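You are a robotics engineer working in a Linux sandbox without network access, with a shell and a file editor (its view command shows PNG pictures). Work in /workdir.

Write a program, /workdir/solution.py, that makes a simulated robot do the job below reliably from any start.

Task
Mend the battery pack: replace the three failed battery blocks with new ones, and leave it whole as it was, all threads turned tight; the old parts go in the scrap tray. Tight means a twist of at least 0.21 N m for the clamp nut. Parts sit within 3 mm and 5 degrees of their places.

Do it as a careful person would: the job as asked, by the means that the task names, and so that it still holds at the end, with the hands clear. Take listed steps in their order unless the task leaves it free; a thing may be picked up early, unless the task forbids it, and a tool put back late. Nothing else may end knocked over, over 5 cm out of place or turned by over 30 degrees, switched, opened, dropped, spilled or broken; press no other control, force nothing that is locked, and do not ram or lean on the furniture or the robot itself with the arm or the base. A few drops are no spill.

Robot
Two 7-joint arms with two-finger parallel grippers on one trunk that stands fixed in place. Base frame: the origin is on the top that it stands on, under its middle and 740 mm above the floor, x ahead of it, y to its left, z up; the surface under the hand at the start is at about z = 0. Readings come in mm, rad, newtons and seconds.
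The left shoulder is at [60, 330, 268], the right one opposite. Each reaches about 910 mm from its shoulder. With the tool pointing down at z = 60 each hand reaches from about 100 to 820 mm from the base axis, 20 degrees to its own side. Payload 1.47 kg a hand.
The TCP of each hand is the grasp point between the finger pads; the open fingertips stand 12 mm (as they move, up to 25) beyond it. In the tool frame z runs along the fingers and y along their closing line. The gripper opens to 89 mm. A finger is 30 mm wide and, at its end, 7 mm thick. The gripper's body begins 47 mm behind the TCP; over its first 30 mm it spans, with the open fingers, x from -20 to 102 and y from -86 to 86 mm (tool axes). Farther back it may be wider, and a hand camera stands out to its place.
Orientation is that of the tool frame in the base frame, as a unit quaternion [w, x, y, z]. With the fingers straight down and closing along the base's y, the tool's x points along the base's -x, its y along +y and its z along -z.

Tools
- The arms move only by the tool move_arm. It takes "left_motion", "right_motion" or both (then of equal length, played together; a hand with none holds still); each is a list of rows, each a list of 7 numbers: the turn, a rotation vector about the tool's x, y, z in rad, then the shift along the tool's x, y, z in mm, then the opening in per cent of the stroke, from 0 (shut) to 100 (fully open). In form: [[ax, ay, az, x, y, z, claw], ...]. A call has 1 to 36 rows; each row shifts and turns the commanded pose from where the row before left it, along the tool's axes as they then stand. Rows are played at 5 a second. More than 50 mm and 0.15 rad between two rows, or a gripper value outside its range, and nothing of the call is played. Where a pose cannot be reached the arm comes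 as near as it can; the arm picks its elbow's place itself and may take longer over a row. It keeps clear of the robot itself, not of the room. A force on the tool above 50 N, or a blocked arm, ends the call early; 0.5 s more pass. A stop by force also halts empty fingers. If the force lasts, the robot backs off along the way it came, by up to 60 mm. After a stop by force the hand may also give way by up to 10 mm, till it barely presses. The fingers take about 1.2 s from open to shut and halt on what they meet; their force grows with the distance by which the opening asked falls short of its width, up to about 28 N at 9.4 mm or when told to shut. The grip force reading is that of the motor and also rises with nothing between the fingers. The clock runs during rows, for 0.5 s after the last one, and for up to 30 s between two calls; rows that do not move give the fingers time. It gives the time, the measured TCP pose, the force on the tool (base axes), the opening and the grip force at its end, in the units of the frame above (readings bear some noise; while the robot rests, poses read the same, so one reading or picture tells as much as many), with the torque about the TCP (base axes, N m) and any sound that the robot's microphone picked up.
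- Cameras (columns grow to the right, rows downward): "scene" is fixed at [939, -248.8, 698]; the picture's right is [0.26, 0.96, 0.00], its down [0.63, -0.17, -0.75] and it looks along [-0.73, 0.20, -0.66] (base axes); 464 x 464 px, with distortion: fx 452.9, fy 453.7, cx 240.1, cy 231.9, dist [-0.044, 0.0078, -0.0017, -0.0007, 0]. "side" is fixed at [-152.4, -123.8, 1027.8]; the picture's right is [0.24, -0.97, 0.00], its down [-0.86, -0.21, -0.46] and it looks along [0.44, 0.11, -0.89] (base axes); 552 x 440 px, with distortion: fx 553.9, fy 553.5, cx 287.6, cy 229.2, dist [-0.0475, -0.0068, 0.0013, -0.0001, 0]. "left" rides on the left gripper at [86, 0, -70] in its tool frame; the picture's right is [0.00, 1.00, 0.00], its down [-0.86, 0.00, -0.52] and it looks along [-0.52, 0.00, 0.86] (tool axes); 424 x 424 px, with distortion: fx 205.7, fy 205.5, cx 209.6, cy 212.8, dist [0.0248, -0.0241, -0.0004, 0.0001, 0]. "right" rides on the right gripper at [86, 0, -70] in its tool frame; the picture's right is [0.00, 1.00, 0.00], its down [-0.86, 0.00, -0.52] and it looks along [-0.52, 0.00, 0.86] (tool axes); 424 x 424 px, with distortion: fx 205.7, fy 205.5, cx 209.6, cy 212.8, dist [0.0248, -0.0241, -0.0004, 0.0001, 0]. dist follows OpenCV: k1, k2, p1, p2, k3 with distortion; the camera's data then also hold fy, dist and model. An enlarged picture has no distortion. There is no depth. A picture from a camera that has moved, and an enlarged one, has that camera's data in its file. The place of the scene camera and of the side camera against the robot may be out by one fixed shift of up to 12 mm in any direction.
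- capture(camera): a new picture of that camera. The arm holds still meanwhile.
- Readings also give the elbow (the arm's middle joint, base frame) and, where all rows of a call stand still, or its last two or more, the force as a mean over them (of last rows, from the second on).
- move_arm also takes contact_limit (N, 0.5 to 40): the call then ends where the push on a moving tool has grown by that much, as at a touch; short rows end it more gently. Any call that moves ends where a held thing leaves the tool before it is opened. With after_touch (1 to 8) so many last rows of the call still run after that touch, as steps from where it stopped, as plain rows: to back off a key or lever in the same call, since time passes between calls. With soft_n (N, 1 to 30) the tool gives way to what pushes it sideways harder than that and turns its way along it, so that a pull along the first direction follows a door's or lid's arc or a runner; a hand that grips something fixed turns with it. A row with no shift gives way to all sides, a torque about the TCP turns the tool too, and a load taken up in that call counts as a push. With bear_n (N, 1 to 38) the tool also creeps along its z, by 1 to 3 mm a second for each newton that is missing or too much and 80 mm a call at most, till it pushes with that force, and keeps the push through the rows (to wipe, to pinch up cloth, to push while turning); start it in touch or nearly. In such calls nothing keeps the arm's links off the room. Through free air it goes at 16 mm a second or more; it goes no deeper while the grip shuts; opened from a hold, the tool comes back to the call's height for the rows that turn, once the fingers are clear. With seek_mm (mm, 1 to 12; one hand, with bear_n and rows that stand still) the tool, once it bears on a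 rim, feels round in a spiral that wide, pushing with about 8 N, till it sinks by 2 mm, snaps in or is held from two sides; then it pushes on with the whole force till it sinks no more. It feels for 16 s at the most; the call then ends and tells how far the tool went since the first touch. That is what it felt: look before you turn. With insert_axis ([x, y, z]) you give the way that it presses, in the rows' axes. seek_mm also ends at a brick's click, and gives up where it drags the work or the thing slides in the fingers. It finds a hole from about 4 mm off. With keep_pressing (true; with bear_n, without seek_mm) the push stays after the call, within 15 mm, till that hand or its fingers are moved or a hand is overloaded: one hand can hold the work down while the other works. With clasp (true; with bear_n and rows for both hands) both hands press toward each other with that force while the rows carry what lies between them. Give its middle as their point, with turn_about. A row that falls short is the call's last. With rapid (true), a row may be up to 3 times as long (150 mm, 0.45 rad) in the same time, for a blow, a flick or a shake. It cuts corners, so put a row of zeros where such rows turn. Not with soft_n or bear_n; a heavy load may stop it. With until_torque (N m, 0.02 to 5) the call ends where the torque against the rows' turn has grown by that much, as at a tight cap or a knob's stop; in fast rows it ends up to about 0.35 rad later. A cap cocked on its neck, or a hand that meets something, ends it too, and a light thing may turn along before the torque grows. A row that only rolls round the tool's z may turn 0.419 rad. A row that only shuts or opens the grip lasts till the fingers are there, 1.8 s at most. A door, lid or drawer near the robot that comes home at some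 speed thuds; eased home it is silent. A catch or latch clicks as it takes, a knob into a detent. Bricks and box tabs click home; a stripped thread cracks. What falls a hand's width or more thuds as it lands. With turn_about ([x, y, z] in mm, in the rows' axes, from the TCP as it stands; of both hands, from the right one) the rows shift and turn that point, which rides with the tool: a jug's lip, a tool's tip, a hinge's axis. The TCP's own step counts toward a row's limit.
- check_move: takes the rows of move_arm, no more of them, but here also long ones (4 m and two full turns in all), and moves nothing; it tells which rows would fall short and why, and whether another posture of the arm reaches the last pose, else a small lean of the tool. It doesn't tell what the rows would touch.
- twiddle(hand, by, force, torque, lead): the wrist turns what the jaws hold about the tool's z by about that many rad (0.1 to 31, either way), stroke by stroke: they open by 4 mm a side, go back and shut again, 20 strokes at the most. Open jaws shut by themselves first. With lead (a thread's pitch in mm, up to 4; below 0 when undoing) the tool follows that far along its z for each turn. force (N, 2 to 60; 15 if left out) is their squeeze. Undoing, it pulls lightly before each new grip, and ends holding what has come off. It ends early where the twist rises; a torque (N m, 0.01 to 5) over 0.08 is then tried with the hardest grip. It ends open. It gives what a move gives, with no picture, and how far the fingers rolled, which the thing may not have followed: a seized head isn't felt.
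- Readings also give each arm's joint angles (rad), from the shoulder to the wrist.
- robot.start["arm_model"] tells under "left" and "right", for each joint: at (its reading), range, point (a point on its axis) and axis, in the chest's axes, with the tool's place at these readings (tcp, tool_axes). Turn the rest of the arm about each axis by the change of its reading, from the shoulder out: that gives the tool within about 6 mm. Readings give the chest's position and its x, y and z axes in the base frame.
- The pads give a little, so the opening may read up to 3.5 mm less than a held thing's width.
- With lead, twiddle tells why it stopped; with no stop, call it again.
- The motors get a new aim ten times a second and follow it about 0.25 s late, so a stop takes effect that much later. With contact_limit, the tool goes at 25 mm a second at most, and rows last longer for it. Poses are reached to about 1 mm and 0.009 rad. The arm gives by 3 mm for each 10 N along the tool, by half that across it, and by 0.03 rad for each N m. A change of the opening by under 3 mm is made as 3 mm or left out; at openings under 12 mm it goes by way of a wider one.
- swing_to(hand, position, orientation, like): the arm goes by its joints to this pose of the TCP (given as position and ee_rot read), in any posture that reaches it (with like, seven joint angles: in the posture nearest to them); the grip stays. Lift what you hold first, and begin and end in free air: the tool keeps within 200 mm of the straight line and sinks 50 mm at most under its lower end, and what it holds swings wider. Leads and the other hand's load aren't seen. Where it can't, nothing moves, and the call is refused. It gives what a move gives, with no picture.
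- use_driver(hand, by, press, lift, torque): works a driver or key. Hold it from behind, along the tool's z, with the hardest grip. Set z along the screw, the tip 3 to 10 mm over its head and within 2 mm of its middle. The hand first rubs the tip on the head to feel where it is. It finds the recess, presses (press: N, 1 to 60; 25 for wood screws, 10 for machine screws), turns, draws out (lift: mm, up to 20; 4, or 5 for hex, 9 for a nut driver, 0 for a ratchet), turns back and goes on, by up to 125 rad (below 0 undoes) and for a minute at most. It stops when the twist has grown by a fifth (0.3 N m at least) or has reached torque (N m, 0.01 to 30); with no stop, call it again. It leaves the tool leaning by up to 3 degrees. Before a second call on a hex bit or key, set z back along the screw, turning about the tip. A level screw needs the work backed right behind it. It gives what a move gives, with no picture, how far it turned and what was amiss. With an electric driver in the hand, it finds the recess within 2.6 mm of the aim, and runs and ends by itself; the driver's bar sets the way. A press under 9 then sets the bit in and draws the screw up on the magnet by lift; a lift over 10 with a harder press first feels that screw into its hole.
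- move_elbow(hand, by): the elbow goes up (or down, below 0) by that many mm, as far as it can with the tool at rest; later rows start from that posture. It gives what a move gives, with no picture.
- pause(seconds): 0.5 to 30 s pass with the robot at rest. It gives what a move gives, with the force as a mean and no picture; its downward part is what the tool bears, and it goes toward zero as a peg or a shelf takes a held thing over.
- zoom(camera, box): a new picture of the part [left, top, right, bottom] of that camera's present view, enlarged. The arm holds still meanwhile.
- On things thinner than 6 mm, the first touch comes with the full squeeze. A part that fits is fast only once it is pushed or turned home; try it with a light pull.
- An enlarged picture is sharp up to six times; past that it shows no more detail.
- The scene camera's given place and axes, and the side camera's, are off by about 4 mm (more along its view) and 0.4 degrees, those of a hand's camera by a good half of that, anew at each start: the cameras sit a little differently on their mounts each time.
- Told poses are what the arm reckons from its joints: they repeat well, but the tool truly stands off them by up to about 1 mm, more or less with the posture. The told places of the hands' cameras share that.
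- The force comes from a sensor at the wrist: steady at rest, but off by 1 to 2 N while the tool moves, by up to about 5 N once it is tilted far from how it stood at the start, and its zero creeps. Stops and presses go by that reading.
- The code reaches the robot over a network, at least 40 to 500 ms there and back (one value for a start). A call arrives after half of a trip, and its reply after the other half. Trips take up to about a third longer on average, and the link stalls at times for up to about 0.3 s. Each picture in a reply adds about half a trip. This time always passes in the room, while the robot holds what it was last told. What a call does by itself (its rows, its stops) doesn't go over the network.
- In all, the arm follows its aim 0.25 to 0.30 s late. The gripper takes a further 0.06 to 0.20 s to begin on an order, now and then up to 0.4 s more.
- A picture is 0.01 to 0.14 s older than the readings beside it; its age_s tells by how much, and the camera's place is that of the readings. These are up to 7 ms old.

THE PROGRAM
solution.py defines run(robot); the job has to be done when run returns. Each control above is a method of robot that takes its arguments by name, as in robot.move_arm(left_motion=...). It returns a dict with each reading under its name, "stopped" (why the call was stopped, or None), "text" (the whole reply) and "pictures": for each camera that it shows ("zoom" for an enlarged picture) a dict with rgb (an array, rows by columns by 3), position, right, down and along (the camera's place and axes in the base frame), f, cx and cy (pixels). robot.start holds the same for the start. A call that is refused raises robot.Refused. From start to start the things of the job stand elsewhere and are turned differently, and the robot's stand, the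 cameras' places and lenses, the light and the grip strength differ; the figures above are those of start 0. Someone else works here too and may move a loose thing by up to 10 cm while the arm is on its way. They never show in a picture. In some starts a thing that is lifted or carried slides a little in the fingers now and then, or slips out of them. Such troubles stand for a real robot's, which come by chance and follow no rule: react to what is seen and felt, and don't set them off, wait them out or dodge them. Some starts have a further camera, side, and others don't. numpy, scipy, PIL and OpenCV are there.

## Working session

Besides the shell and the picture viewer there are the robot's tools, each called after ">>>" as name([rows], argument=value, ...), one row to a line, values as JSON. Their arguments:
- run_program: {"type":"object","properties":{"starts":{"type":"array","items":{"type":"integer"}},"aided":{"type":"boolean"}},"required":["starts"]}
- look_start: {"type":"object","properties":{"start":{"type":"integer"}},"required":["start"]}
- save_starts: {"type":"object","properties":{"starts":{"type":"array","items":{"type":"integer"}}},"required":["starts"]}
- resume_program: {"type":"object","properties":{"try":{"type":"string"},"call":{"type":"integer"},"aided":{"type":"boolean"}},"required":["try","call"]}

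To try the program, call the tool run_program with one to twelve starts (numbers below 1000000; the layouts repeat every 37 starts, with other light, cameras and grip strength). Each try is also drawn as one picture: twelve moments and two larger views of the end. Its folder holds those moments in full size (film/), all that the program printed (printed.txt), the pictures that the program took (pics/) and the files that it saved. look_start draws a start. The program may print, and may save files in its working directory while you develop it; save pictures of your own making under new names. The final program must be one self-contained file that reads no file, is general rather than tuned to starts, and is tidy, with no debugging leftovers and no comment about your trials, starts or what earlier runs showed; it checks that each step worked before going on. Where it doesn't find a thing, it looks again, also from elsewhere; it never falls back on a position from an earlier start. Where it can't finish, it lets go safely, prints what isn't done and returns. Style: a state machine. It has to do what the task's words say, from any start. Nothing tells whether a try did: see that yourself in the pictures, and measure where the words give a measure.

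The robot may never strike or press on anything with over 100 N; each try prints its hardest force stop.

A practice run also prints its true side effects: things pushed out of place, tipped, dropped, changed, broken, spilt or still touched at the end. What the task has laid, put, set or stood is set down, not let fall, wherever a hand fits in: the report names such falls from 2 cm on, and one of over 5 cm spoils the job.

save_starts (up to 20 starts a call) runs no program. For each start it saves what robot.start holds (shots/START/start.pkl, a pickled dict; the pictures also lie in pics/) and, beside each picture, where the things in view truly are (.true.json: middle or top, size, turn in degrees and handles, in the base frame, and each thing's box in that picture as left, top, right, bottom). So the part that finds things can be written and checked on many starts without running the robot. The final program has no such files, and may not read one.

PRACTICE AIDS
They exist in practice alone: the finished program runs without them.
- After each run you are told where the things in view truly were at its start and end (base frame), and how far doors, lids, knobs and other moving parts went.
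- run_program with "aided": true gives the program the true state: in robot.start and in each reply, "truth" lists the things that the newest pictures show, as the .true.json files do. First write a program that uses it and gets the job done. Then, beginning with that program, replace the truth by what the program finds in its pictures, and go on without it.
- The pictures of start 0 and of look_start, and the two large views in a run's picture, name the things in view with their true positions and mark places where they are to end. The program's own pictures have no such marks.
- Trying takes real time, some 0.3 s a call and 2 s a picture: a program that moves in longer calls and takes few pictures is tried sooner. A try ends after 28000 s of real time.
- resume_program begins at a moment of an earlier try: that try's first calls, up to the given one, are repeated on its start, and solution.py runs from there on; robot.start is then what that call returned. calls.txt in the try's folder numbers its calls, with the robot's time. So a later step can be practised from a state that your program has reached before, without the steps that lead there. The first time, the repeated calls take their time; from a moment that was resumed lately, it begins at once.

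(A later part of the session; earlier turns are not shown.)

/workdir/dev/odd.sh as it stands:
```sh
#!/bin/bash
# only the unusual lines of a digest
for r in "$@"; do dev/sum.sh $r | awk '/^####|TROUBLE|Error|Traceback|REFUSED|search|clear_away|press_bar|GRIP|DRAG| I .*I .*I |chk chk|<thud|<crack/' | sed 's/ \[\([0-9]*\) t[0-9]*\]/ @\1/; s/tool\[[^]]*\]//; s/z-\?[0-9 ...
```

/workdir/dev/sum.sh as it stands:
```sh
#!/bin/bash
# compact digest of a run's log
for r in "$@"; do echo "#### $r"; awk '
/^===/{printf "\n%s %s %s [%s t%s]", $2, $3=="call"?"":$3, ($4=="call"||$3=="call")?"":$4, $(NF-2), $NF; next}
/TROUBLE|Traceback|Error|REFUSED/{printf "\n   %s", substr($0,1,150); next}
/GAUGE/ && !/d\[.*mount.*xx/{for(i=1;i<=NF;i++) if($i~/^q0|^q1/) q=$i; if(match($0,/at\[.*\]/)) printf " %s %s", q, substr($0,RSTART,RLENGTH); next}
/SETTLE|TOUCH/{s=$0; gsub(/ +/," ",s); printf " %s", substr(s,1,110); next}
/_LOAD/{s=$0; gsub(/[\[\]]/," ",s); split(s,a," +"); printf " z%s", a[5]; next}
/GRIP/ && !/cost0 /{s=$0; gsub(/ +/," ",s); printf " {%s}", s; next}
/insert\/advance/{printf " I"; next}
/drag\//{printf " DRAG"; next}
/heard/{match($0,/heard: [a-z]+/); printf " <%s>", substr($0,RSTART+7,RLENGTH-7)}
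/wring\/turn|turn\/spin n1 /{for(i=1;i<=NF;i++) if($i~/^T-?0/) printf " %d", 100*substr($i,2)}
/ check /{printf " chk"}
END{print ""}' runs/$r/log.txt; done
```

>>> run_program(starts=[148,149,150,151,152,153,154,155,156,157,158,159], aided=true)

```text
start 148: the program ran to its end; ended at 1893 s after 896 calls; force stops 0; side effects: none; picture: runs/040_start148/film.png
truly, at the start (base frame, mm): battery block middle [201.0, 297.0, 33.0], turned -143.0 degrees; battery block middle [315.0, 53.0, 39.0], turned -90.0 degrees; battery block middle [116.0, 73.0, 33.0], turned 34.0 degrees; battery block middle [315.0, -31.0, 39.0], turned -90.0 degrees; battery block middle [315.0, -73.0, 39.0], turned -90.0 degrees; battery block middle [374.0, 286.0, 33.0], turned -106.0 degrees; clamp bar middle [315.0, -10.0, 80.0], turned -90.0 degrees; red bus bar middle [353.0, -10.0, 84.0], turned -90.0 degrees; black bus bar middle [277.0, -10.0, 84.0], turned -90.0 degrees; clamp nut middle [315.0, 130.0, 91.0], turned -90.0 degrees; clamp nut middle [315.0, -150.0, 91.0], turned -90.0 degrees; failed battery block middle [315.0, 95.0, 39.0], turned -90.0 degrees; failed battery block middle [315.0, 11.0, 39.0], turned -90.0 degrees; failed battery block middle [315.0, -115.0, 39.0], turned -90.0 degrees; scrap tray top [295.0, -340.0, 4.0], turned -90.0 degrees; leaflet middle [556.0, -5.0, 133.0], turned -88.0 degrees
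truly, at the end (base frame, mm): battery block middle [315.0, 95.0, 39.0], turned -90.0 degrees; battery block middle [315.0, 53.0, 39.0], turned -90.0 degrees; battery block middle [315.0, 11.0, 39.0], turned -90.0 degrees; battery block middle [315.0, -31.0, 39.0], turned -90.0 degrees; battery block middle [315.0, -73.0, 39.0], turned -90.0 degrees; battery block middle [314.0, -115.0, 39.0], turned -90.0 degrees; clamp bar middle [314.0, -10.0, 80.0], turned -90.0 degrees; red bus bar middle [353.0, -10.0, 84.0], turned -90.0 degrees; black bus bar middle [277.0, -10.0, 84.0], turned -90.0 degrees; clamp nut middle [315.0, 130.0, 91.0], turned -93.0 degrees; clamp nut middle [315.0, -150.0, 91.0], turned -117.0 degrees; failed battery block middle [351.0, -412.0, 37.0], turned -92.0 degrees; failed battery block middle [242.0, -270.0, 37.0], turned -90.0 degrees; failed battery block middle [387.0, -308.0, 37.0], turned 180.0 degrees; scrap tray top [296.0, -340.0, 4.0], turned -90.0 degrees; scrap tray middle [296.0, -340.0, 20.0], turned -90.0 degrees
PUT_ASIDE: INJECTED drop of the clamp nut at [ 490.   -305.    151.73]
FIT_BAR: INJECTED drop of the black bus bar at [ 388.89 -351.53  134.4 ]
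START_NUT: INJECTED drop of the clamp nut at [325.95 142.72 150.7 ]
The pack is mended.
clock 1892 calls 896

start 149: the program ran to its end; ended at 1049 s after 611 calls; force stops 0; side effects: none; picture: runs/040_start149/film.png
truly, at the start (base frame, mm): battery block middle [419.0, 282.0, 33.0], turned 151.0 degrees; battery block middle [365.0, 103.0, 39.0], turned -90.0 degrees; battery block middle [275.0, 282.0, 33.0], turned 175.0 degrees; battery block middle [365.0, 19.0, 39.0], turned -90.0 degrees; battery block middle [365.0, -23.0, 39.0], turned -90.0 degrees; battery block middle [326.0, 476.0, 33.0], turned 0.0 degrees; clamp bar middle [365.0, 40.0, 80.0], turned -90.0 degrees; red bus bar middle [403.0, 40.0, 84.0], turned -90.0 degrees; black bus bar middle [327.0, 40.0, 84.0], turned -90.0 degrees; clamp nut middle [365.0, 180.0, 91.0], turned -90.0 degrees; clamp nut middle [365.0, -100.0, 91.0], turned -90.0 degrees; failed battery block middle [365.0, 145.0, 39.0], turned -90.0 degrees; failed battery block middle [365.0, 61.0, 39.0], turned -90.0 degrees; failed battery block middle [365.0, -65.0, 39.0], turned -90.0 degrees; scrap tray top [345.0, -290.0, 4.0], turned -90.0 degrees; leaflet middle [613.0, -33.0, 133.0], turned -98.0 degrees
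truly, at the end (base frame, mm): battery block middle [365.0, 62.0, 39.0], turned -90.0 degrees; battery block middle [365.0, 103.0, 39.0], turned -90.0 degrees; battery block middle [365.0, 145.0, 39.0], turned -90.0 degrees; battery block middle [365.0, 19.0, 39.0], turned -90.0 degrees; battery block middle [365.0, -23.0, 39.0], turned -90.0 degrees; battery block middle [365.0, -65.0, 39.0], turned -90.0 degrees; clamp bar middle [365.0, 39.0, 80.0], turned -90.0 degrees; red bus bar middle [403.0, 40.0, 84.0], turned -90.0 degrees; black bus bar middle [327.0, 40.0, 84.0], turned -90.0 degrees; clamp nut middle [365.0, 180.0, 91.0], turned -27.0 degrees; clamp nut middle [365.0, -100.0, 91.0], turned 35.0 degrees; failed battery block middle [256.0, -323.0, 37.0], turned 179.0 degrees; failed battery block middle [290.0, -220.0, 37.0], turned -90.0 degrees; failed battery block middle [434.0, -257.0, 37.0], turned -180.0 degrees; scrap tray top [345.0, -290.0, 4.0], turned -90.0 degrees; scrap tray middle [345.0, -290.0, 20.0], turned -90.0 degrees
FIT_BLOCK: INJECTED drop of the new block at [378.75 118.43 177.63]
The pack is mended.
clock 1049 calls 611

start 150: the program ran to its end; ended at 1071 s after 576 calls; force stops 0; side effects: none; picture: runs/040_start150/film.png
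truly, at the start (base frame, mm): battery block middle [480.0, 45.0, 33.0], turned -38.0 degrees; battery block middle [365.0, 3.0, 39.0], turned -90.0 degrees; battery block middle [430.0, 154.0, 33.0], turned -120.0 degrees; battery block middle [365.0, -81.0, 39.0], turned -90.0 degrees; battery block middle [365.0, -123.0, 39.0], turned -90.0 degrees; battery block middle [238.0, 227.0, 33.0], turned -69.0 degrees; clamp bar middle [365.0, -60.0, 80.0], turned -90.0 degrees; red bus bar middle [403.0, -60.0, 84.0], turned -90.0 degrees; black bus bar middle [327.0, -60.0, 84.0], turned -90.0 degrees; clamp nut middle [365.0, 80.0, 91.0], turned -90.0 degrees; clamp nut middle [365.0, -200.0, 91.0], turned -90.0 degrees; failed battery block middle [365.0, 45.0, 39.0], turned -90.0 degrees; failed battery block middle [365.0, -39.0, 39.0], turned -90.0 degrees; failed battery block middle [365.0, -165.0, 39.0], turned -90.0 degrees; scrap tray top [345.0, -390.0, 4.0], turned -90.0 degrees; scrap tray middle [345.0, -390.0, 20.0], turned -90.0 degrees
truly, at the end (base frame, mm): battery block middle [365.0, -164.0, 39.0], turned -90.0 degrees; battery block middle [365.0, 3.0, 39.0], turned -90.0 degrees; battery block middle [365.0, -39.0, 39.0], turned -90.0 degrees; battery block middle [365.0, -81.0, 39.0], turned -90.0 degrees; battery block middle [365.0, -123.0, 39.0], turned -90.0 degrees; battery block middle [365.0, 45.0, 39.0], turned -90.0 degrees; clamp bar middle [365.0, -61.0, 80.0], turned -90.0 degrees; red bus bar middle [403.0, -60.0, 84.0], turned -90.0 degrees; black bus bar middle [327.0, -60.0, 84.0], turned -90.0 degrees; clamp nut middle [365.0, 80.0, 91.0], turned 169.0 degrees; clamp nut middle [365.0, -200.0, 91.0], turned 81.0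 degrees; failed battery block middle [401.0, -459.0, 37.0], turned -90.0 degrees; failed battery block middle [255.0, -354.0, 37.0], turned -180.0 degrees; failed battery block middle [438.0, -357.0, 37.0], turned -180.0 degrees; scrap tray top [345.0, -390.0, 4.0], turned -90.0 degrees; scrap tray middle [345.0, -390.0, 20.0], turned -90.0 degrees
PUT_ASIDE: INJECTED drop of the clamp bar at [255.3   -5.43 162.95]
FIT_BLOCK: INJECTED drop of the new block at [447.76 -12.6  151.37]
The pack is mended.
clock 1071 calls 576

start 151: the program ran to its end; ended at 1893 s after 958 calls; force stops 0; side effects: none; picture: runs/040_start151/film.png
truly, at the start (base frame, mm): battery block middle [489.0, 30.0, 33.0], turned -147.0 degrees; battery block middle [365.0, 53.0, 39.0], turned -90.0 degrees; battery block middle [456.0, 393.0, 33.0], turned -165.0 degrees; battery block middle [365.0, -31.0, 39.0], turned -90.0 degrees; battery block middle [365.0, -73.0, 39.0], turned -90.0 degrees; battery block middle [183.0, 342.0, 33.0], turned -129.0 degrees; clamp bar middle [365.0, -10.0, 80.0], turned -90.0 degrees; red bus bar middle [403.0, -10.0, 84.0], turned -90.0 degrees; black bus bar middle [327.0, -10.0, 84.0], turned -90.0 degrees; clamp nut middle [365.0, 130.0, 91.0], turned -90.0 degrees; clamp nut middle [365.0, -150.0, 91.0], turned -90.0 degrees; failed battery block middle [365.0, 95.0, 39.0], turned -90.0 degrees; failed battery block middle [365.0, 11.0, 39.0], turned -90.0 degrees; failed battery block middle [365.0, -115.0, 39.0], turned -90.0 degrees; scrap tray top [345.0, -340.0, 4.0], turned -90.0 degrees; battery cradle middle [365.0, -10.0, 43.0], turned -90.0 degrees
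truly, at the end (base frame, mm): battery block middle [364.0, -116.0, 39.0], turned -90.0 degrees; battery block middle [365.0, 53.0, 39.0], turned -90.0 degrees; battery block middle [364.0, 11.0, 39.0], turned -90.0 degrees; battery block middle [365.0, -31.0, 39.0], turned -90.0 degrees; battery block middle [365.0, -73.0, 39.0], turned -90.0 degrees; battery block middle [364.0, 95.0, 39.0], turned -90.0 degrees; clamp bar middle [364.0, -11.0, 80.0], turned -90.0 degrees; red bus bar middle [403.0, -10.0, 84.0], turned -90.0 degrees; black bus bar middle [327.0, -10.0, 84.0], turned -90.0 degrees; clamp nut middle [365.0, 130.0, 91.0], turned 111.0 degrees; clamp nut middle [365.0, -150.0, 91.0], turned -54.0 degrees; failed battery block middle [399.0, -411.0, 37.0], turned 90.0 degrees; failed battery block middle [257.0, -306.0, 37.0], turned 180.0 degrees; failed battery block middle [434.0, -305.0, 37.0], turned 180.0 degrees; scrap tray top [345.0, -340.0, 4.0], turned -90.0 degrees; scrap tray middle [345.0, -340.0, 20.0], turned -90.0 degrees
PUT_ASIDE: INJECTED drop of the clamp nut at [433.59 220.37 151.85]
PUT_ASIDE: INJECTED drop of the red bus bar at [364.02  -7.45 154.38]
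PUT_ASIDE: INJECTED drop of the black bus bar at [305.15 335.26 134.55]
START_NUT: the clamp nut does not go into its place
The pack is mended.
clock 1893 calls 958

start 152: the program ran to its end; ended at 4790 s after 3072 calls; force stops 0; side effects: none; picture: runs/040_start152/film.png
truly, at the start (base frame, mm): battery block middle [375.0, 395.0, 33.0], turned 133.0 degrees; battery block middle [365.0, 3.0, 39.0], turned -90.0 degrees; battery block middle [246.0, 299.0, 33.0], turned -96.0 degrees; battery block middle [365.0, -81.0, 39.0], turned -90.0 degrees; battery block middle [365.0, -123.0, 39.0], turned -90.0 degrees; battery block middle [327.0, 202.0, 33.0], turned 150.0 degrees; clamp bar middle [365.0, -60.0, 80.0], turned -90.0 degrees; red bus bar middle [403.0, -60.0, 84.0], turned -90.0 degrees; black bus bar middle [327.0, -60.0, 84.0], turned -90.0 degrees; clamp nut middle [365.0, 80.0, 91.0], turned -90.0 degrees; clamp nut middle [365.0, -200.0, 91.0], turned -90.0 degrees; failed battery block middle [365.0, 45.0, 39.0], turned -90.0 degrees; failed battery block middle [365.0, -39.0, 39.0], turned -90.0 degrees; failed battery block middle [365.0, -165.0, 39.0], turned -90.0 degrees; scrap tray top [345.0, -390.0, 4.0], turned -90.0 degrees; leaflet middle [620.0, 18.0, 133.0], turned -85.0 degrees
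truly, at the end (base frame, mm): battery block middle [375.0, 395.0, 33.0], turned 133.0 degrees; battery block middle [365.0, 3.0, 39.0], turned -90.0 degrees; battery block middle [246.0, 299.0, 33.0], turned -96.0 degrees; battery block middle [365.0, -81.0, 39.0], turned -90.0 degrees; battery block middle [365.0, -123.0, 39.0], turned -90.0 degrees; battery block middle [327.0, 202.0, 33.0], turned 150.0 degrees; clamp bar middle [245.0, -16.0, 12.0], turned -90.0 degrees; red bus bar middle [180.0, -1.0, 12.0], turned 90.0 degrees; black bus bar middle [222.0, -534.0, 8.0], turned -10.0 degrees; clamp nut middle [459.0, 140.0, 15.0], turned 45.0 degrees; clamp nut middle [533.0, -280.0, 15.0], turned -104.0 degrees; failed battery block middle [365.0, 45.0, 39.0], turned -90.0 degrees; failed battery block middle [365.0, -39.0, 39.0], turned -90.0 degrees; failed battery block middle [365.0, -165.0, 39.0], turned -90.0 degrees; scrap tray top [345.0, -393.0, 4.0], turned -89.0 degrees; scrap tray middle [345.0, -393.0, 20.0], turned -89.0 degrees
PUT_ASIDE: INJECTED drop of the red bus bar at [383.21 -54.36 154.68]
PUT_ASIDE: INJECTED drop of the black bus bar at [423.7  191.89 134.58]
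CLEAR_AWAY: the fingers do not get round the black bus bar
CLEAR_AWAY: the fingers do not get round the black bus bar
CLEAR_AWAY: the fingers did not close on the black bus bar
CLEAR_AWAY: the fingers did not close on the black bus bar
CLEAR_AWAY: the fingers did not close on the black bus bar
CLEAR_AWAY: the fingers do not get round the black bus bar
Not done: scrap block (failed block), scrap block (failed block), scrap block (failed block), fit block (new block), fit block (new block), fit block (new block), fit bar (red bus bar), fit bar (black bus bar), fit bar (clamp bar), start nut (clamp nut), start nut (clamp nut), tighten nut (clamp nut), tighten nut (clamp nut)
clock 4790 calls 3072

start 153: the program ran to its end; ended at 1070 s after 571 calls; force stops 0; side effects: none; picture: runs/040_start153/film.png
truly, at the start (base frame, mm): battery block middle [438.0, 322.0, 33.0], turned -31.0 degrees; battery block middle [315.0, 103.0, 39.0], turned -90.0 degrees; battery block middle [344.0, 234.0, 33.0], turned 85.0 degrees; battery block middle [315.0, 19.0, 39.0], turned -90.0 degrees; battery block middle [315.0, -23.0, 39.0], turned -90.0 degrees; battery block middle [76.0, 107.0, 33.0], turned -121.0 degrees; clamp bar middle [315.0, 40.0, 80.0], turned -90.0 degrees; red bus bar middle [353.0, 40.0, 84.0], turned -90.0 degrees; black bus bar middle [277.0, 40.0, 84.0], turned -90.0 degrees; clamp nut middle [315.0, 180.0, 91.0], turned -90.0 degrees; clamp nut middle [315.0, -100.0, 91.0], turned -90.0 degrees; failed battery block middle [315.0, 145.0, 39.0], turned -90.0 degrees; failed battery block middle [315.0, 61.0, 39.0], turned -90.0 degrees; failed battery block middle [315.0, -65.0, 39.0], turned -90.0 degrees; scrap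 tray top [295.0, -290.0, 4.0], turned -90.0 degrees; leaflet middle [587.0, -61.0, 133.0], turned -92.0 degrees
truly, at the end (base frame, mm): battery block middle [315.0, -64.0, 39.0], turned -90.0 degrees; battery block middle [315.0, 103.0, 39.0], turned -90.0 degrees; battery block middle [315.0, 146.0, 39.0], turned -90.0 degrees; battery block middle [315.0, 19.0, 39.0], turned -90.0 degrees; battery block middle [315.0, -23.0, 39.0], turned -90.0 degrees; battery block middle [316.0, 61.0, 39.0], turned -90.0 degrees; clamp bar middle [315.0, 40.0, 80.0], turned -90.0 degrees; red bus bar middle [353.0, 40.0, 84.0], turned -90.0 degrees; black bus bar middle [277.0, 40.0, 84.0], turned -90.0 degrees; clamp nut middle [315.0, 180.0, 91.0], turned -166.0 degrees; clamp nut middle [315.0, -100.0, 91.0], turned -119.0 degrees; failed battery block middle [352.0, -360.0, 37.0], turned 90.0 degrees; failed battery block middle [207.0, -254.0, 37.0], turned -180.0 degrees; failed battery block middle [386.0, -252.0, 37.0], turned -180.0 degrees; scrap tray top [295.0, -290.0, 4.0], turned -90.0 degrees; scrap tray middle [295.0, -290.0, 20.0], turned -90.0 degrees
The pack is mended.
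clock 1070 calls 571

start 154: the program ran to its end; ended at 1506 s after 927 calls; force stops 0; side effects: none; picture: runs/040_start154/film.png
truly, at the start (base frame, mm): battery block middle [206.0, 418.0, 33.0], turned 12.0 degrees; battery block middle [315.0, 53.0, 39.0], turned -90.0 degrees; battery block middle [375.0, 430.0, 33.0], turned -125.0 degrees; battery block middle [315.0, -31.0, 39.0], turned -90.0 degrees; battery block middle [315.0, -73.0, 39.0], turned -90.0 degrees; battery block middle [263.0, 273.0, 33.0], turned -154.0 degrees; clamp bar middle [315.0, -10.0, 80.0], turned -90.0 degrees; red bus bar middle [353.0, -10.0, 84.0], turned -90.0 degrees; black bus bar middle [277.0, -10.0, 84.0], turned -90.0 degrees; clamp nut middle [315.0, 130.0, 91.0], turned -90.0 degrees; clamp nut middle [315.0, -150.0, 91.0], turned -90.0 degrees; failed battery block middle [315.0, 95.0, 39.0], turned -90.0 degrees; failed battery block middle [315.0, 11.0, 39.0], turned -90.0 degrees; failed battery block middle [315.0, -115.0, 39.0], turned -90.0 degrees; scrap tray top [295.0, -340.0, 4.0], turned -90.0 degrees; leaflet middle [570.0, -139.0, 133.0], turned -92.0 degrees
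truly, at the end (base frame, mm): battery block middle [316.0, 11.0, 39.0], turned -90.0 degrees; battery block middle [315.0, 53.0, 39.0], turned -90.0 degrees; battery block middle [314.0, 95.0, 39.0], turned -90.0 degrees; battery block middle [315.0, -31.0, 39.0], turned -90.0 degrees; battery block middle [315.0, -73.0, 39.0], turned -90.0 degrees; battery block middle [315.0, -115.0, 39.0], turned -90.0 degrees; clamp bar middle [314.0, -11.0, 80.0], turned -90.0 degrees; red bus bar middle [353.0, -10.0, 84.0], turned -90.0 degrees; black bus bar middle [277.0, -10.0, 84.0], turned -90.0 degrees; clamp nut middle [315.0, 130.0, 91.0], turned 65.0 degrees; clamp nut middle [315.0, -150.0, 91.0], turned 165.0 degrees; failed battery block middle [350.0, -409.0, 37.0], turned -90.0 degrees; failed battery block middle [241.0, -269.0, 37.0], turned -90.0 degrees; failed battery block middle [387.0, -306.0, 37.0], turned 180.0 degrees; scrap tray top [295.0, -340.0, 4.0], turned -90.0 degrees; scrap tray middle [295.0, -340.0, 20.0], turned -90.0 degrees
PUT_ASIDE: INJECTED drop of the clamp nut at [377.33 144.95 151.6 ]
PUT_ASIDE: INJECTED drop of the clamp bar at [309.33  -9.81 149.1 ]
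FIT_BAR: INJECTED drop of the black bus bar at [ 262.18 -500.61  134.1 ]
FIT_BAR: the fingers do not get round the clamp bar
FIT_BAR: the fingers do not get round the clamp bar
The pack is mended.
clock 1505 calls 927

start 155: the program ran to its end; ended at 1166 s after 612 calls; force stops 0; side effects: none; picture: runs/040_start155/film.png
truly, at the start (base frame, mm): battery block middle [300.0, 260.0, 33.0], turned -126.0 degrees; battery block middle [315.0, 103.0, 39.0], turned -90.0 degrees; battery block middle [410.0, 550.0, 33.0], turned -71.0 degrees; battery block middle [315.0, 19.0, 39.0], turned -90.0 degrees; battery block middle [315.0, -23.0, 39.0], turned -90.0 degrees; battery block middle [433.0, 233.0, 33.0], turned 163.0 degrees; clamp bar middle [315.0, 40.0, 80.0], turned -90.0 degrees; red bus bar middle [353.0, 40.0, 84.0], turned -90.0 degrees; black bus bar middle [277.0, 40.0, 84.0], turned -90.0 degrees; clamp nut middle [315.0, 180.0, 91.0], turned -90.0 degrees; clamp nut middle [315.0, -100.0, 91.0], turned -90.0 degrees; failed battery block middle [315.0, 145.0, 39.0], turned -90.0 degrees; failed battery block middle [315.0, 61.0, 39.0], turned -90.0 degrees; failed battery block middle [315.0, -65.0, 39.0], turned -90.0 degrees; scrap tray top [295.0, -290.0, 4.0], turned -90.0 degrees; leaflet middle [587.0, -44.0, 133.0], turned -91.0 degrees
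truly, at the end (base frame, mm): battery block middle [315.0, 145.0, 39.0], turned -90.0 degrees; battery block middle [315.0, 103.0, 39.0], turned -90.0 degrees; battery block middle [314.0, 61.0, 39.0], turned -90.0 degrees; battery block middle [315.0, 19.0, 39.0], turned -90.0 degrees; battery block middle [315.0, -23.0, 39.0], turned -90.0 degrees; battery block middle [315.0, -65.0, 39.0], turned -90.0 degrees; clamp bar middle [314.0, 40.0, 80.0], turned -90.0 degrees; red bus bar middle [353.0, 40.0, 84.0], turned -90.0 degrees; black bus bar middle [277.0, 40.0, 84.0], turned -90.0 degrees; clamp nut middle [315.0, 180.0, 91.0], turned -124.0 degrees; clamp nut middle [315.0, -100.0, 91.0], turned -123.0 degrees; failed battery block middle [351.0, -361.0, 37.0], turned 90.0 degrees; failed battery block middle [208.0, -256.0, 37.0], turned -180.0 degrees; failed battery block middle [386.0, -258.0, 37.0], turned 180.0 degrees; scrap tray top [295.0, -290.0, 4.0], turned -90.0 degrees; scrap tray middle [295.0, -290.0, 20.0], turned -90.0 degrees
FIT_BAR: INJECTED drop of the red bus bar at [455.57 307.29 134.4 ]
The pack is mended.
clock 1166 calls 612

start 156: the program ran to its end; ended at 5656 s after 3227 calls; force stops 0; side effects: bp failed was dropped, not set down; failed battery block was let fall 8 cm into its place; picture: runs/040_start156/film.png
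truly, at the start (base frame, mm): battery block middle [344.0, 248.0, 33.0], turned 105.0 degrees; battery block middle [365.0, 3.0, 39.0], turned -90.0 degrees; battery block middle [452.0, 353.0, 33.0], turned -84.0 degrees; battery block middle [365.0, -81.0, 39.0], turned -90.0 degrees; battery block middle [365.0, -123.0, 39.0], turned -90.0 degrees; battery block middle [188.0, -4.0, 33.0], turned 28.0 degrees; clamp bar middle [365.0, -60.0, 80.0], turned -90.0 degrees; red bus bar middle [403.0, -60.0, 84.0], turned -90.0 degrees; black bus bar middle [327.0, -60.0, 84.0], turned -90.0 degrees; clamp nut middle [365.0, 80.0, 91.0], turned -90.0 degrees; clamp nut middle [365.0, -200.0, 91.0], turned -90.0 degrees; failed battery block middle [365.0, 45.0, 39.0], turned -90.0 degrees; failed battery block middle [365.0, -39.0, 39.0], turned -90.0 degrees; failed battery block middle [365.0, -165.0, 39.0], turned -90.0 degrees; scrap tray top [345.0, -390.0, 4.0], turned -90.0 degrees; battery cradle middle [365.0, -60.0, 43.0], turned -90.0 degrees
truly, at the end (base frame, mm): battery block middle [344.0, 248.0, 33.0], turned 105.0 degrees; battery block middle [365.0, 3.0, 39.0], turned -90.0 degrees; battery block middle [452.0, 353.0, 33.0], turned -84.0 degrees; battery block middle [364.0, -83.0, 40.0], turned -90.0 degrees; battery block middle [365.0, -123.0, 39.0], turned -90.0 degrees; battery block middle [188.0, -4.0, 33.0], turned 28.0 degrees; clamp bar middle [260.0, 139.0, 12.0], turned -165.0 degrees; red bus bar middle [186.0, -119.0, 12.0], turned -60.0 degrees; black bus bar middle [395.0, 430.0, 12.0], turned -180.0 degrees; clamp nut middle [471.0, 264.0, 15.0], turned 78.0 degrees; clamp nut middle [535.0, -404.0, 15.0], turned -107.0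 degrees; failed battery block middle [365.0, 45.0, 39.0], turned -90.0 degrees; failed battery block middle [364.0, -48.0, 48.0], turned -90.0 degrees; failed battery block middle [439.0, -357.0, 37.0], turned 180.0 degrees; scrap tray top [345.0, -390.0, 4.0], turned -90.0 degrees; scrap tray middle [345.0, -390.0, 20.0], turned -90.0 degrees
SCRAP_BLOCK: INJECTED drop of the failed block at [365.66 -38.85 175.  ]
Not done: scrap block (failed block), scrap block (failed block), fit block (new block), fit block (new block), fit block (new block), fit bar (red bus bar), fit bar (black bus bar), fit bar (clamp bar), start nut (clamp nut), start nut (clamp nut), tighten nut (clamp nut), tighten nut (clamp nut)
clock 5656 calls 3227

start 157: the program ran to its end; ended at 1668 s after 1128 calls; force stops 0; side effects: none; picture: runs/040_start157/film.png
truly, at the start (base frame, mm): battery block middle [497.0, 324.0, 33.0], turned -132.0 degrees; battery block middle [365.0, 103.0, 39.0], turned -90.0 degrees; battery block middle [487.0, 214.0, 33.0], turned -156.0 degrees; battery block middle [365.0, 19.0, 39.0], turned -90.0 degrees; battery block middle [365.0, -23.0, 39.0], turned -90.0 degrees; battery block middle [362.0, 364.0, 33.0], turned 176.0 degrees; clamp bar middle [365.0, 40.0, 80.0], turned -90.0 degrees; red bus bar middle [403.0, 40.0, 84.0], turned -90.0 degrees; black bus bar middle [327.0, 40.0, 84.0], turned -90.0 degrees; clamp nut middle [365.0, 180.0, 91.0], turned -90.0 degrees; clamp nut middle [365.0, -100.0, 91.0], turned -90.0 degrees; failed battery block middle [365.0, 145.0, 39.0], turned -90.0 degrees; failed battery block middle [365.0, 61.0, 39.0], turned -90.0 degrees; failed battery block middle [365.0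, -65.0, 39.0], turned -90.0 degrees; scrap tray top [345.0, -290.0, 4.0], turned -90.0 degrees; scrap tray middle [345.0, -290.0, 20.0], turned -90.0 degrees
truly, at the end (base frame, mm): battery block middle [365.0, 61.0, 39.0], turned -90.0 degrees; battery block middle [365.0, 103.0, 39.0], turned -90.0 degrees; battery block middle [365.0, 145.0, 39.0], turned -90.0 degrees; battery block middle [365.0, 19.0, 39.0], turned -90.0 degrees; battery block middle [364.0, -23.0, 39.0], turned -90.0 degrees; battery block middle [364.0, -64.0, 39.0], turned -90.0 degrees; clamp bar middle [366.0, 39.0, 80.0], turned -90.0 degrees; red bus bar middle [402.0, 40.0, 84.0], turned -90.0 degrees; black bus bar middle [326.0, 40.0, 84.0], turned -90.0 degrees; clamp nut middle [365.0, 180.0, 91.0], turned 173.0 degrees; clamp nut middle [364.0, -100.0, 90.0], turned -152.0 degrees; failed battery block middle [257.0, -324.0, 37.0], turned -180.0 degrees; failed battery block middle [290.0, -219.0, 37.0], turned -90.0 degrees; failed battery block middle [437.0, -253.0, 37.0], turned -178.0 degrees; scrap tray top [345.0, -290.0, 4.0], turned -90.0 degrees; scrap tray middle [345.0, -290.0, 20.0], turned -90.0 degrees
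SCRAP_BLOCK: INJECTED drop of the failed block at [365.36 -64.98 177.5 ]
FIT_BLOCK: INJECTED drop of the new block at [421.08 176.56 171.49]
FIT_BAR: INJECTED drop of the red bus bar at [217.42   8.36 133.2 ]
START_NUT: the fingers did not close on the clamp nut
The pack is mended.
clock 1667 calls 1128

start 158: the program ran to its end; ended at 2802 s after 1260 calls; force stops 0; side effects: bp failed was dropped, not set down; failed battery block was let fall 10 cm into its place; picture: runs/040_start158/film.png
truly, at the start (base frame, mm): battery block middle [133.0, 215.0, 33.0], turned 156.0 degrees; battery block middle [365.0, 3.0, 39.0], turned -90.0 degrees; battery block middle [206.0, -62.0, 33.0], turned 153.0 degrees; battery block middle [365.0, -81.0, 39.0], turned -90.0 degrees; battery block middle [365.0, -123.0, 39.0], turned -90.0 degrees; battery block middle [360.0, 253.0, 33.0], turned -24.0 degrees; clamp bar middle [365.0, -60.0, 80.0], turned -90.0 degrees; red bus bar middle [403.0, -60.0, 84.0], turned -90.0 degrees; black bus bar middle [327.0, -60.0, 84.0], turned -90.0 degrees; clamp nut middle [365.0, 80.0, 91.0], turned -90.0 degrees; clamp nut middle [365.0, -200.0, 91.0], turned -90.0 degrees; failed battery block middle [365.0, 45.0, 39.0], turned -90.0 degrees; failed battery block middle [365.0, -39.0, 39.0], turned -90.0 degrees; failed battery block middle [365.0, -165.0, 39.0], turned -90.0 degrees; scrap tray top [345.0, -390.0, 4.0], turned -90.0 degrees; leaflet middle [538.0, 32.0, 133.0], turned -89.0 degrees
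truly, at the end (base frame, mm): battery block middle [133.0, 215.0, 33.0], turned 156.0 degrees; battery block middle [365.0, 3.0, 39.0], turned -90.0 degrees; battery block middle [206.0, -62.0, 33.0], turned 153.0 degrees; battery block middle [365.0, -81.0, 39.0], turned -90.0 degrees; battery block middle [365.0, -123.0, 39.0], turned -90.0 degrees; battery block middle [360.0, 253.0, 33.0], turned -24.0 degrees; clamp bar middle [200.0, 75.0, 12.0], turned -120.0 degrees; red bus bar middle [157.0, -442.0, 12.0], turned 75.0 degrees; black bus bar middle [521.0, -385.0, 12.0], turned -90.0 degrees; clamp nut middle [385.0, 149.0, 15.0], turned 51.0 degrees; clamp nut middle [240.0, -164.0, 15.0], turned -19.0 degrees; failed battery block middle [365.0, 45.0, 39.0], turned -90.0 degrees; failed battery block middle [365.0, -39.0, 39.0], turned -90.0 degrees; failed battery block middle [366.0, -165.0, 39.0], turned -90.0 degrees; scrap tray top [345.0, -390.0, 4.0], turned -90.0 degrees; scrap tray middle [345.0, -390.0, 20.0], turned -90.0 degrees
PUT_ASIDE: INJECTED drop of the red bus bar at [416.07 -95.89 134.35]
SCRAP_BLOCK: INJECTED drop of the failed block at [ 371.07 -180.6   177.53]
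SEARCH: the failed block is nowhere to be seen
SEARCH: the failed block is nowhere to be seen
SEARCH: the failed block is nowhere to be seen
SEARCH: the failed block is nowhere to be seen
SEARCH: the failed block is nowhere to be seen
SEARCH: the failed block is nowhere to be seen
SEARCH: the failed block is nowhere to be seen
SEARCH: the failed block is nowhere to be seen
SEARCH: the failed block is nowhere to be seen
SEARCH: the failed block is nowhere to be seen
SEARCH: the failed block is nowhere to be seen
SEARCH: the failed block is nowhere to be seen
SEARCH: the failed block is nowhere to be seen
SEARCH: the failed block is nowhere to be seen
SEARCH: the failed block is nowhere to be seen
SEARCH: the failed block is nowhere to be seen
SEARCH: the failed block is nowhere to be seen
SEARCH: the failed block is nowhere to be seen
SEARCH: the failed block is nowhere to be seen
SEARCH: the failed block is nowhere to be seen
SEARCH: the failed block is nowhere to be seen
SEARCH: the failed block is nowhere to be seen
SEARCH: the failed block is nowhere to be seen
SEARCH: the failed block is nowhere to be seen
Not done: scrap block (failed block), scrap block (failed block), scrap block (failed block), fit block (new block), fit block (new block), fit block (new block), fit bar (red bus bar), fit bar (black bus bar), fit bar (clamp bar), start nut (clamp nut), start nut (clamp nut), tighten nut (clamp nut), tighten nut (clamp nut)
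clock 2802 calls 1260

start 159: the program ran to its end; ended at 1590 s after 815 calls; force stops 0; side effects: none; picture: runs/040_start159/film.png
truly, at the start (base frame, mm): battery block middle [225.0, 169.0, 33.0], turned -10.0 degrees; battery block middle [365.0, 153.0, 39.0], turned -90.0 degrees; battery block middle [412.0, 419.0, 33.0], turned 1.0 degrees; battery block middle [365.0, 69.0, 39.0], turned -90.0 degrees; battery block middle [365.0, 27.0, 39.0], turned -90.0 degrees; battery block middle [474.0, 194.0, 33.0], turned 167.0 degrees; clamp bar middle [365.0, 90.0, 80.0], turned -90.0 degrees; red bus bar middle [403.0, 90.0, 84.0], turned -90.0 degrees; black bus bar middle [327.0, 90.0, 84.0], turned -90.0 degrees; clamp nut middle [365.0, 230.0, 91.0], turned -90.0 degrees; clamp nut middle [365.0, -50.0, 91.0], turned -90.0 degrees; failed battery block middle [365.0, 195.0, 39.0], turned -90.0 degrees; failed battery block middle [365.0, 111.0, 39.0], turned -90.0 degrees; failed battery block middle [365.0, -15.0, 39.0], turned -90.0 degrees; scrap tray top [345.0, -240.0, 4.0], turned -90.0 degrees; leaflet middle [647.0, 134.0, 133.0], turned -90.0 degrees
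truly, at the end (base frame, mm): battery block middle [364.0, 111.0, 39.0], turned -90.0 degrees; battery block middle [365.0, 154.0, 39.0], turned -90.0 degrees; battery block middle [365.0, 195.0, 39.0], turned -90.0 degrees; battery block middle [365.0, 69.0, 39.0], turned -90.0 degrees; battery block middle [365.0, 27.0, 39.0], turned -90.0 degrees; battery block middle [365.0, -14.0, 39.0], turned -90.0 degrees; clamp bar middle [364.0, 91.0, 80.0], turned -90.0 degrees; red bus bar middle [403.0, 90.0, 84.0], turned -90.0 degrees; black bus bar middle [327.0, 90.0, 84.0], turned -90.0 degrees; clamp nut middle [365.0, 230.0, 91.0], turned 166.0 degrees; clamp nut middle [365.0, -50.0, 91.0], turned 102.0 degrees; failed battery block middle [399.0, -310.0, 37.0], turned 90.0 degrees; failed battery block middle [254.0, -205.0, 37.0], turned 180.0 degrees; failed battery block middle [434.0, -206.0, 37.0], turned 180.0 degrees; scrap tray top [345.0, -240.0, 4.0], turned -90.0 degrees
FIT_BAR: INJECTED drop of the clamp bar at [291.93  64.26 164.3 ]
The pack is mended.
clock 1590 calls 815
```

```bash
cd /workdir && W=230 N=70 dev/odd.sh 040_start152
```

```text
#### 040_start152
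   !!! TROUBLE put_aside INJECTED drop of the red bus bar at [383.21 -54.36 154.68]
search red bus @182  SETTLE red bus bar astray [396.42 -56.32 73.39 84.51] tilt 6 err[ 1.53 0.98 -0.68] dyaw0.5 tilt3
clear_away red bus @208
   !!! TROUBLE put_aside INJECTED drop of the black bus bar at [423.7  191.89 134.58]
search black bus @241  SETTLE black bus bar astray [ 396.69 129.15 56.29 -135.07] tilt 116 err[-0.03 -0.82 -0. ] dyaw-31.1 tilt122
clear_away black bus @266 { GRIP right black bus bar astray cost19 width24.0 open35.0 steps0.5  lean33 wind331}
search black bus @283  SETTLE black bus bar astray [ 501.56 -553.15 5.02 179.88] tilt 56 err[ 1.54 -2.09 3.74] dyaw-0.1 tilt90
clear_away black bus @312 DRAG DRAG
search black bus @318  SETTLE black bus bar astray [ 460.44 -530.12 5.33 179.88] tilt 59 err[ 1.41 -2.41 3.51] dyaw-0.1 tilt90
clear_away black bus @342 DRAG DRAG
search black bus @347  SETTLE black bus bar astray [ 413.36 -530.85 5.32 179.04] tilt 56 err[ 1.23 -1.77 4.08] dyaw0.0 tilt90
clear_away black bus @371 DRAG DRAG
search black bus @376  SETTLE black bus bar astray [ 366.35 -533. 5.42 178.61] tilt 59 err[ 2.09 -2.28 3.6 ] dyaw-0.4 tilt90
clear_away black bus @402 DRAG DRAG
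search black bus @407  SETTLE black bus bar astray [ 318.67 -534.44 5.77 177.57] tilt 59 err[ 1.27 -1.77 3.87] dyaw-0.4 tilt90
clear_away black bus @432 DRAG DRAG
search black bus @438  SETTLE black bus bar astray [ 366.81 -535.22 5.44 178.1 ] tilt 58 err[ 1.46 -1.36 3.85] dyaw0.1 tilt90
clear_away black bus @464 DRAG DRAG
search black bus @470  SETTLE black bus bar astray [ 319.25 -536.47 5.44 177.13] tilt 60 err[ 1.74 -1.88 3.39] dyaw0.1 tilt90
clear_away black bus @495 DRAG DRAG
search black bus @500  SETTLE black bus bar astray [ 362.43 -538.67 5.3 177.6 ] tilt 59 err[ 0.99 -1.97 3.45] dyaw-0.4 tilt90
clear_away black bus @525 DRAG DRAG
search black bus @530  SETTLE black bus bar astray [ 315.28 -539.81 5.34 176.26] tilt 60 err[ 1.61 -2.13 3.43] dyaw-0.7 tilt90
clear_away black bus @554 DRAG DRAG
search black bus @559  SETTLE black bus bar astray [ 360.82 -541. 5.53 176.97] tilt 58 err[ 2.32 -2.19 3.85] dyaw-0.0 tilt90
clear_away black bus @585 DRAG DRAG
search black bus @591  SETTLE black bus bar astray [ 312.6 -542.58 5.56 176.21] tilt 59 err[ 1.88 -1.87 3.69] dyaw0.2 tilt90
clear_away black bus @616 DRAG DRAG
search black bus @621  SETTLE black bus bar astray [ 265.29 -530.18 5.37 176.23] tilt 58 err[ 1.6 -2.37 3.66] dyaw0.2 tilt90
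clear_away black bus @646 DRAG DRAG
search black bus @653  SETTLE black bus bar astray [ 311.17 -531.04 5.41 176.52] tilt 60 err[ 2.53 -2.41 3.42] dyaw0.5 tilt90
clear_away black bus @679 DRAG DRAG
search black bus @685  SETTLE black bus bar astray [ 263.51 -533.23 5.62 176.11] tilt 58 err[ 1.77 -2.38 3.99] dyaw0.1 tilt90
clear_away black bus @711 DRAG DRAG
search black bus @717  SETTLE black bus bar astray [ 308.47 -533.82 5.43 176.29] tilt 59 err[ 1.8 -2.13 3.54] dyaw0.3 tilt90
clear_away black bus @742 DRAG DRAG
search black bus @748  SETTLE black bus bar astray [ 355.65 -535.75 5.38 176.46] tilt 59 err[ 3.01 -2.02 3.54] dyaw0.5 tilt90
clear_away black bus @773 DRAG DRAG
search black bus @778  SETTLE black bus bar astray [ 307.8 -538.04 5.39 175.83] tilt 58 err[ 2.06 -2.22 3.71] dyaw-0.2 tilt90
clear_away black bus @802 DRAG DRAG
search black bus @807  SETTLE black bus bar astray [ 353.5 -540.63 5.32 176.1 ] tilt 58 err[ 0.79 -1.77 3.69] dyaw0.1 tilt90
clear_away black bus @832 DRAG DRAG
search black bus @837  SETTLE black bus bar astray [ 307.39 -541.58 5.77 175.66] tilt 59 err[ 1.56 -1.84 3.94] dyaw0.7 tilt90
clear_away black bus @862 DRAG DRAG
search black bus @868  SETTLE black bus bar astray [ 260.81 -530.03 5.57 174.77] tilt 61 err[ 0.87 -1.51 3.34] dyaw-0.2 tilt90
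clear_away black bus @894 DRAG DRAG
search black bus @900  SETTLE black bus bar astray [ 306.91 -543.09 5.79 175.07] tilt 61 err[ 1.97 -2.54 3.62] dyaw0.1 tilt90
clear_away black bus @926 DRAG DRAG
search black bus @932  SETTLE black bus bar astray [ 260.58 -532.73 5.73 174.37] tilt 62 err[ 0.57 -2.3 3.33] dyaw0.4 tilt90
clear_away black bus @957 DRAG DRAG
search black bus @964  SETTLE black bus bar astray [ 309.31 -533.25 5.59 174.64] tilt 61 err[ 1.32 -1.71 3.37] dyaw-0.4 tilt90
clear_away black bus @990 DRAG DRAG
search black bus @996  SETTLE black bus bar astray [ 261.32 -534.92 5.71 174.23] tilt 60 err[ 1.23 -2.3 3.64] dyaw0.2 tilt90
clear_away black bus @1022 { GRIP right black bus bar astray cost30 width24.0 open27.4 steps1  lean45 wind323}
   !!! TROUBLE clear_away the fingers do not get round the black bus bar
search black bus @1032  SETTLE black bus bar astray [ 261.35 -535.1 5.54 174.06] tilt 62 err[ 1.25 -2.65 3.15] dyaw0.1 tilt90
clear_away black bus @1061 DRAG DRAG
search black bus @1067  SETTLE black bus bar astray [ 311.11 -536.53 5.45 174.61] tilt 60 err[ 1.12 -1.92 3.37] dyaw-0.4 tilt90
clear_away black bus @1093 DRAG DRAG
search black bus @1099  SETTLE black bus bar astray [ 359.55 -537.58 5.2 175.25] tilt 58 err[ 2.71 -1.72 3.56] dyaw0.2 tilt90
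clear_away black bus @1124 DRAG DRAG
search black bus @1129  SETTLE black bus bar astray [ 311.69 -539.8 5.59 174.37] tilt 62 err[ 1.66 -2.36 3.2 ] dyaw0.4 tilt90
clear_away black bus @1155 DRAG DRAG
search black bus @1161  SETTLE black bus bar astray [ 359.93 -542.68 5.37 175.06] tilt 59 err[ 3.07 -1.94 3.53] dyaw0.1 tilt90
clear_away black bus @1186 DRAG DRAG
search black bus @1191  SETTLE black bus bar astray [ 310.71 -544.95 5.55 174.08] tilt 60 err[ 1.62 -1.25 3.62] dyaw0.1 tilt90
clear_away black bus @1217 DRAG DRAG
search black bus @1223  SETTLE black bus bar astray [ 265.87 -535.41 5.42 173.05] tilt 60 err[ 1.63 -1.72 3.42] dyaw0.0 tilt90
clear_away black bus @1248 DRAG DRAG
```

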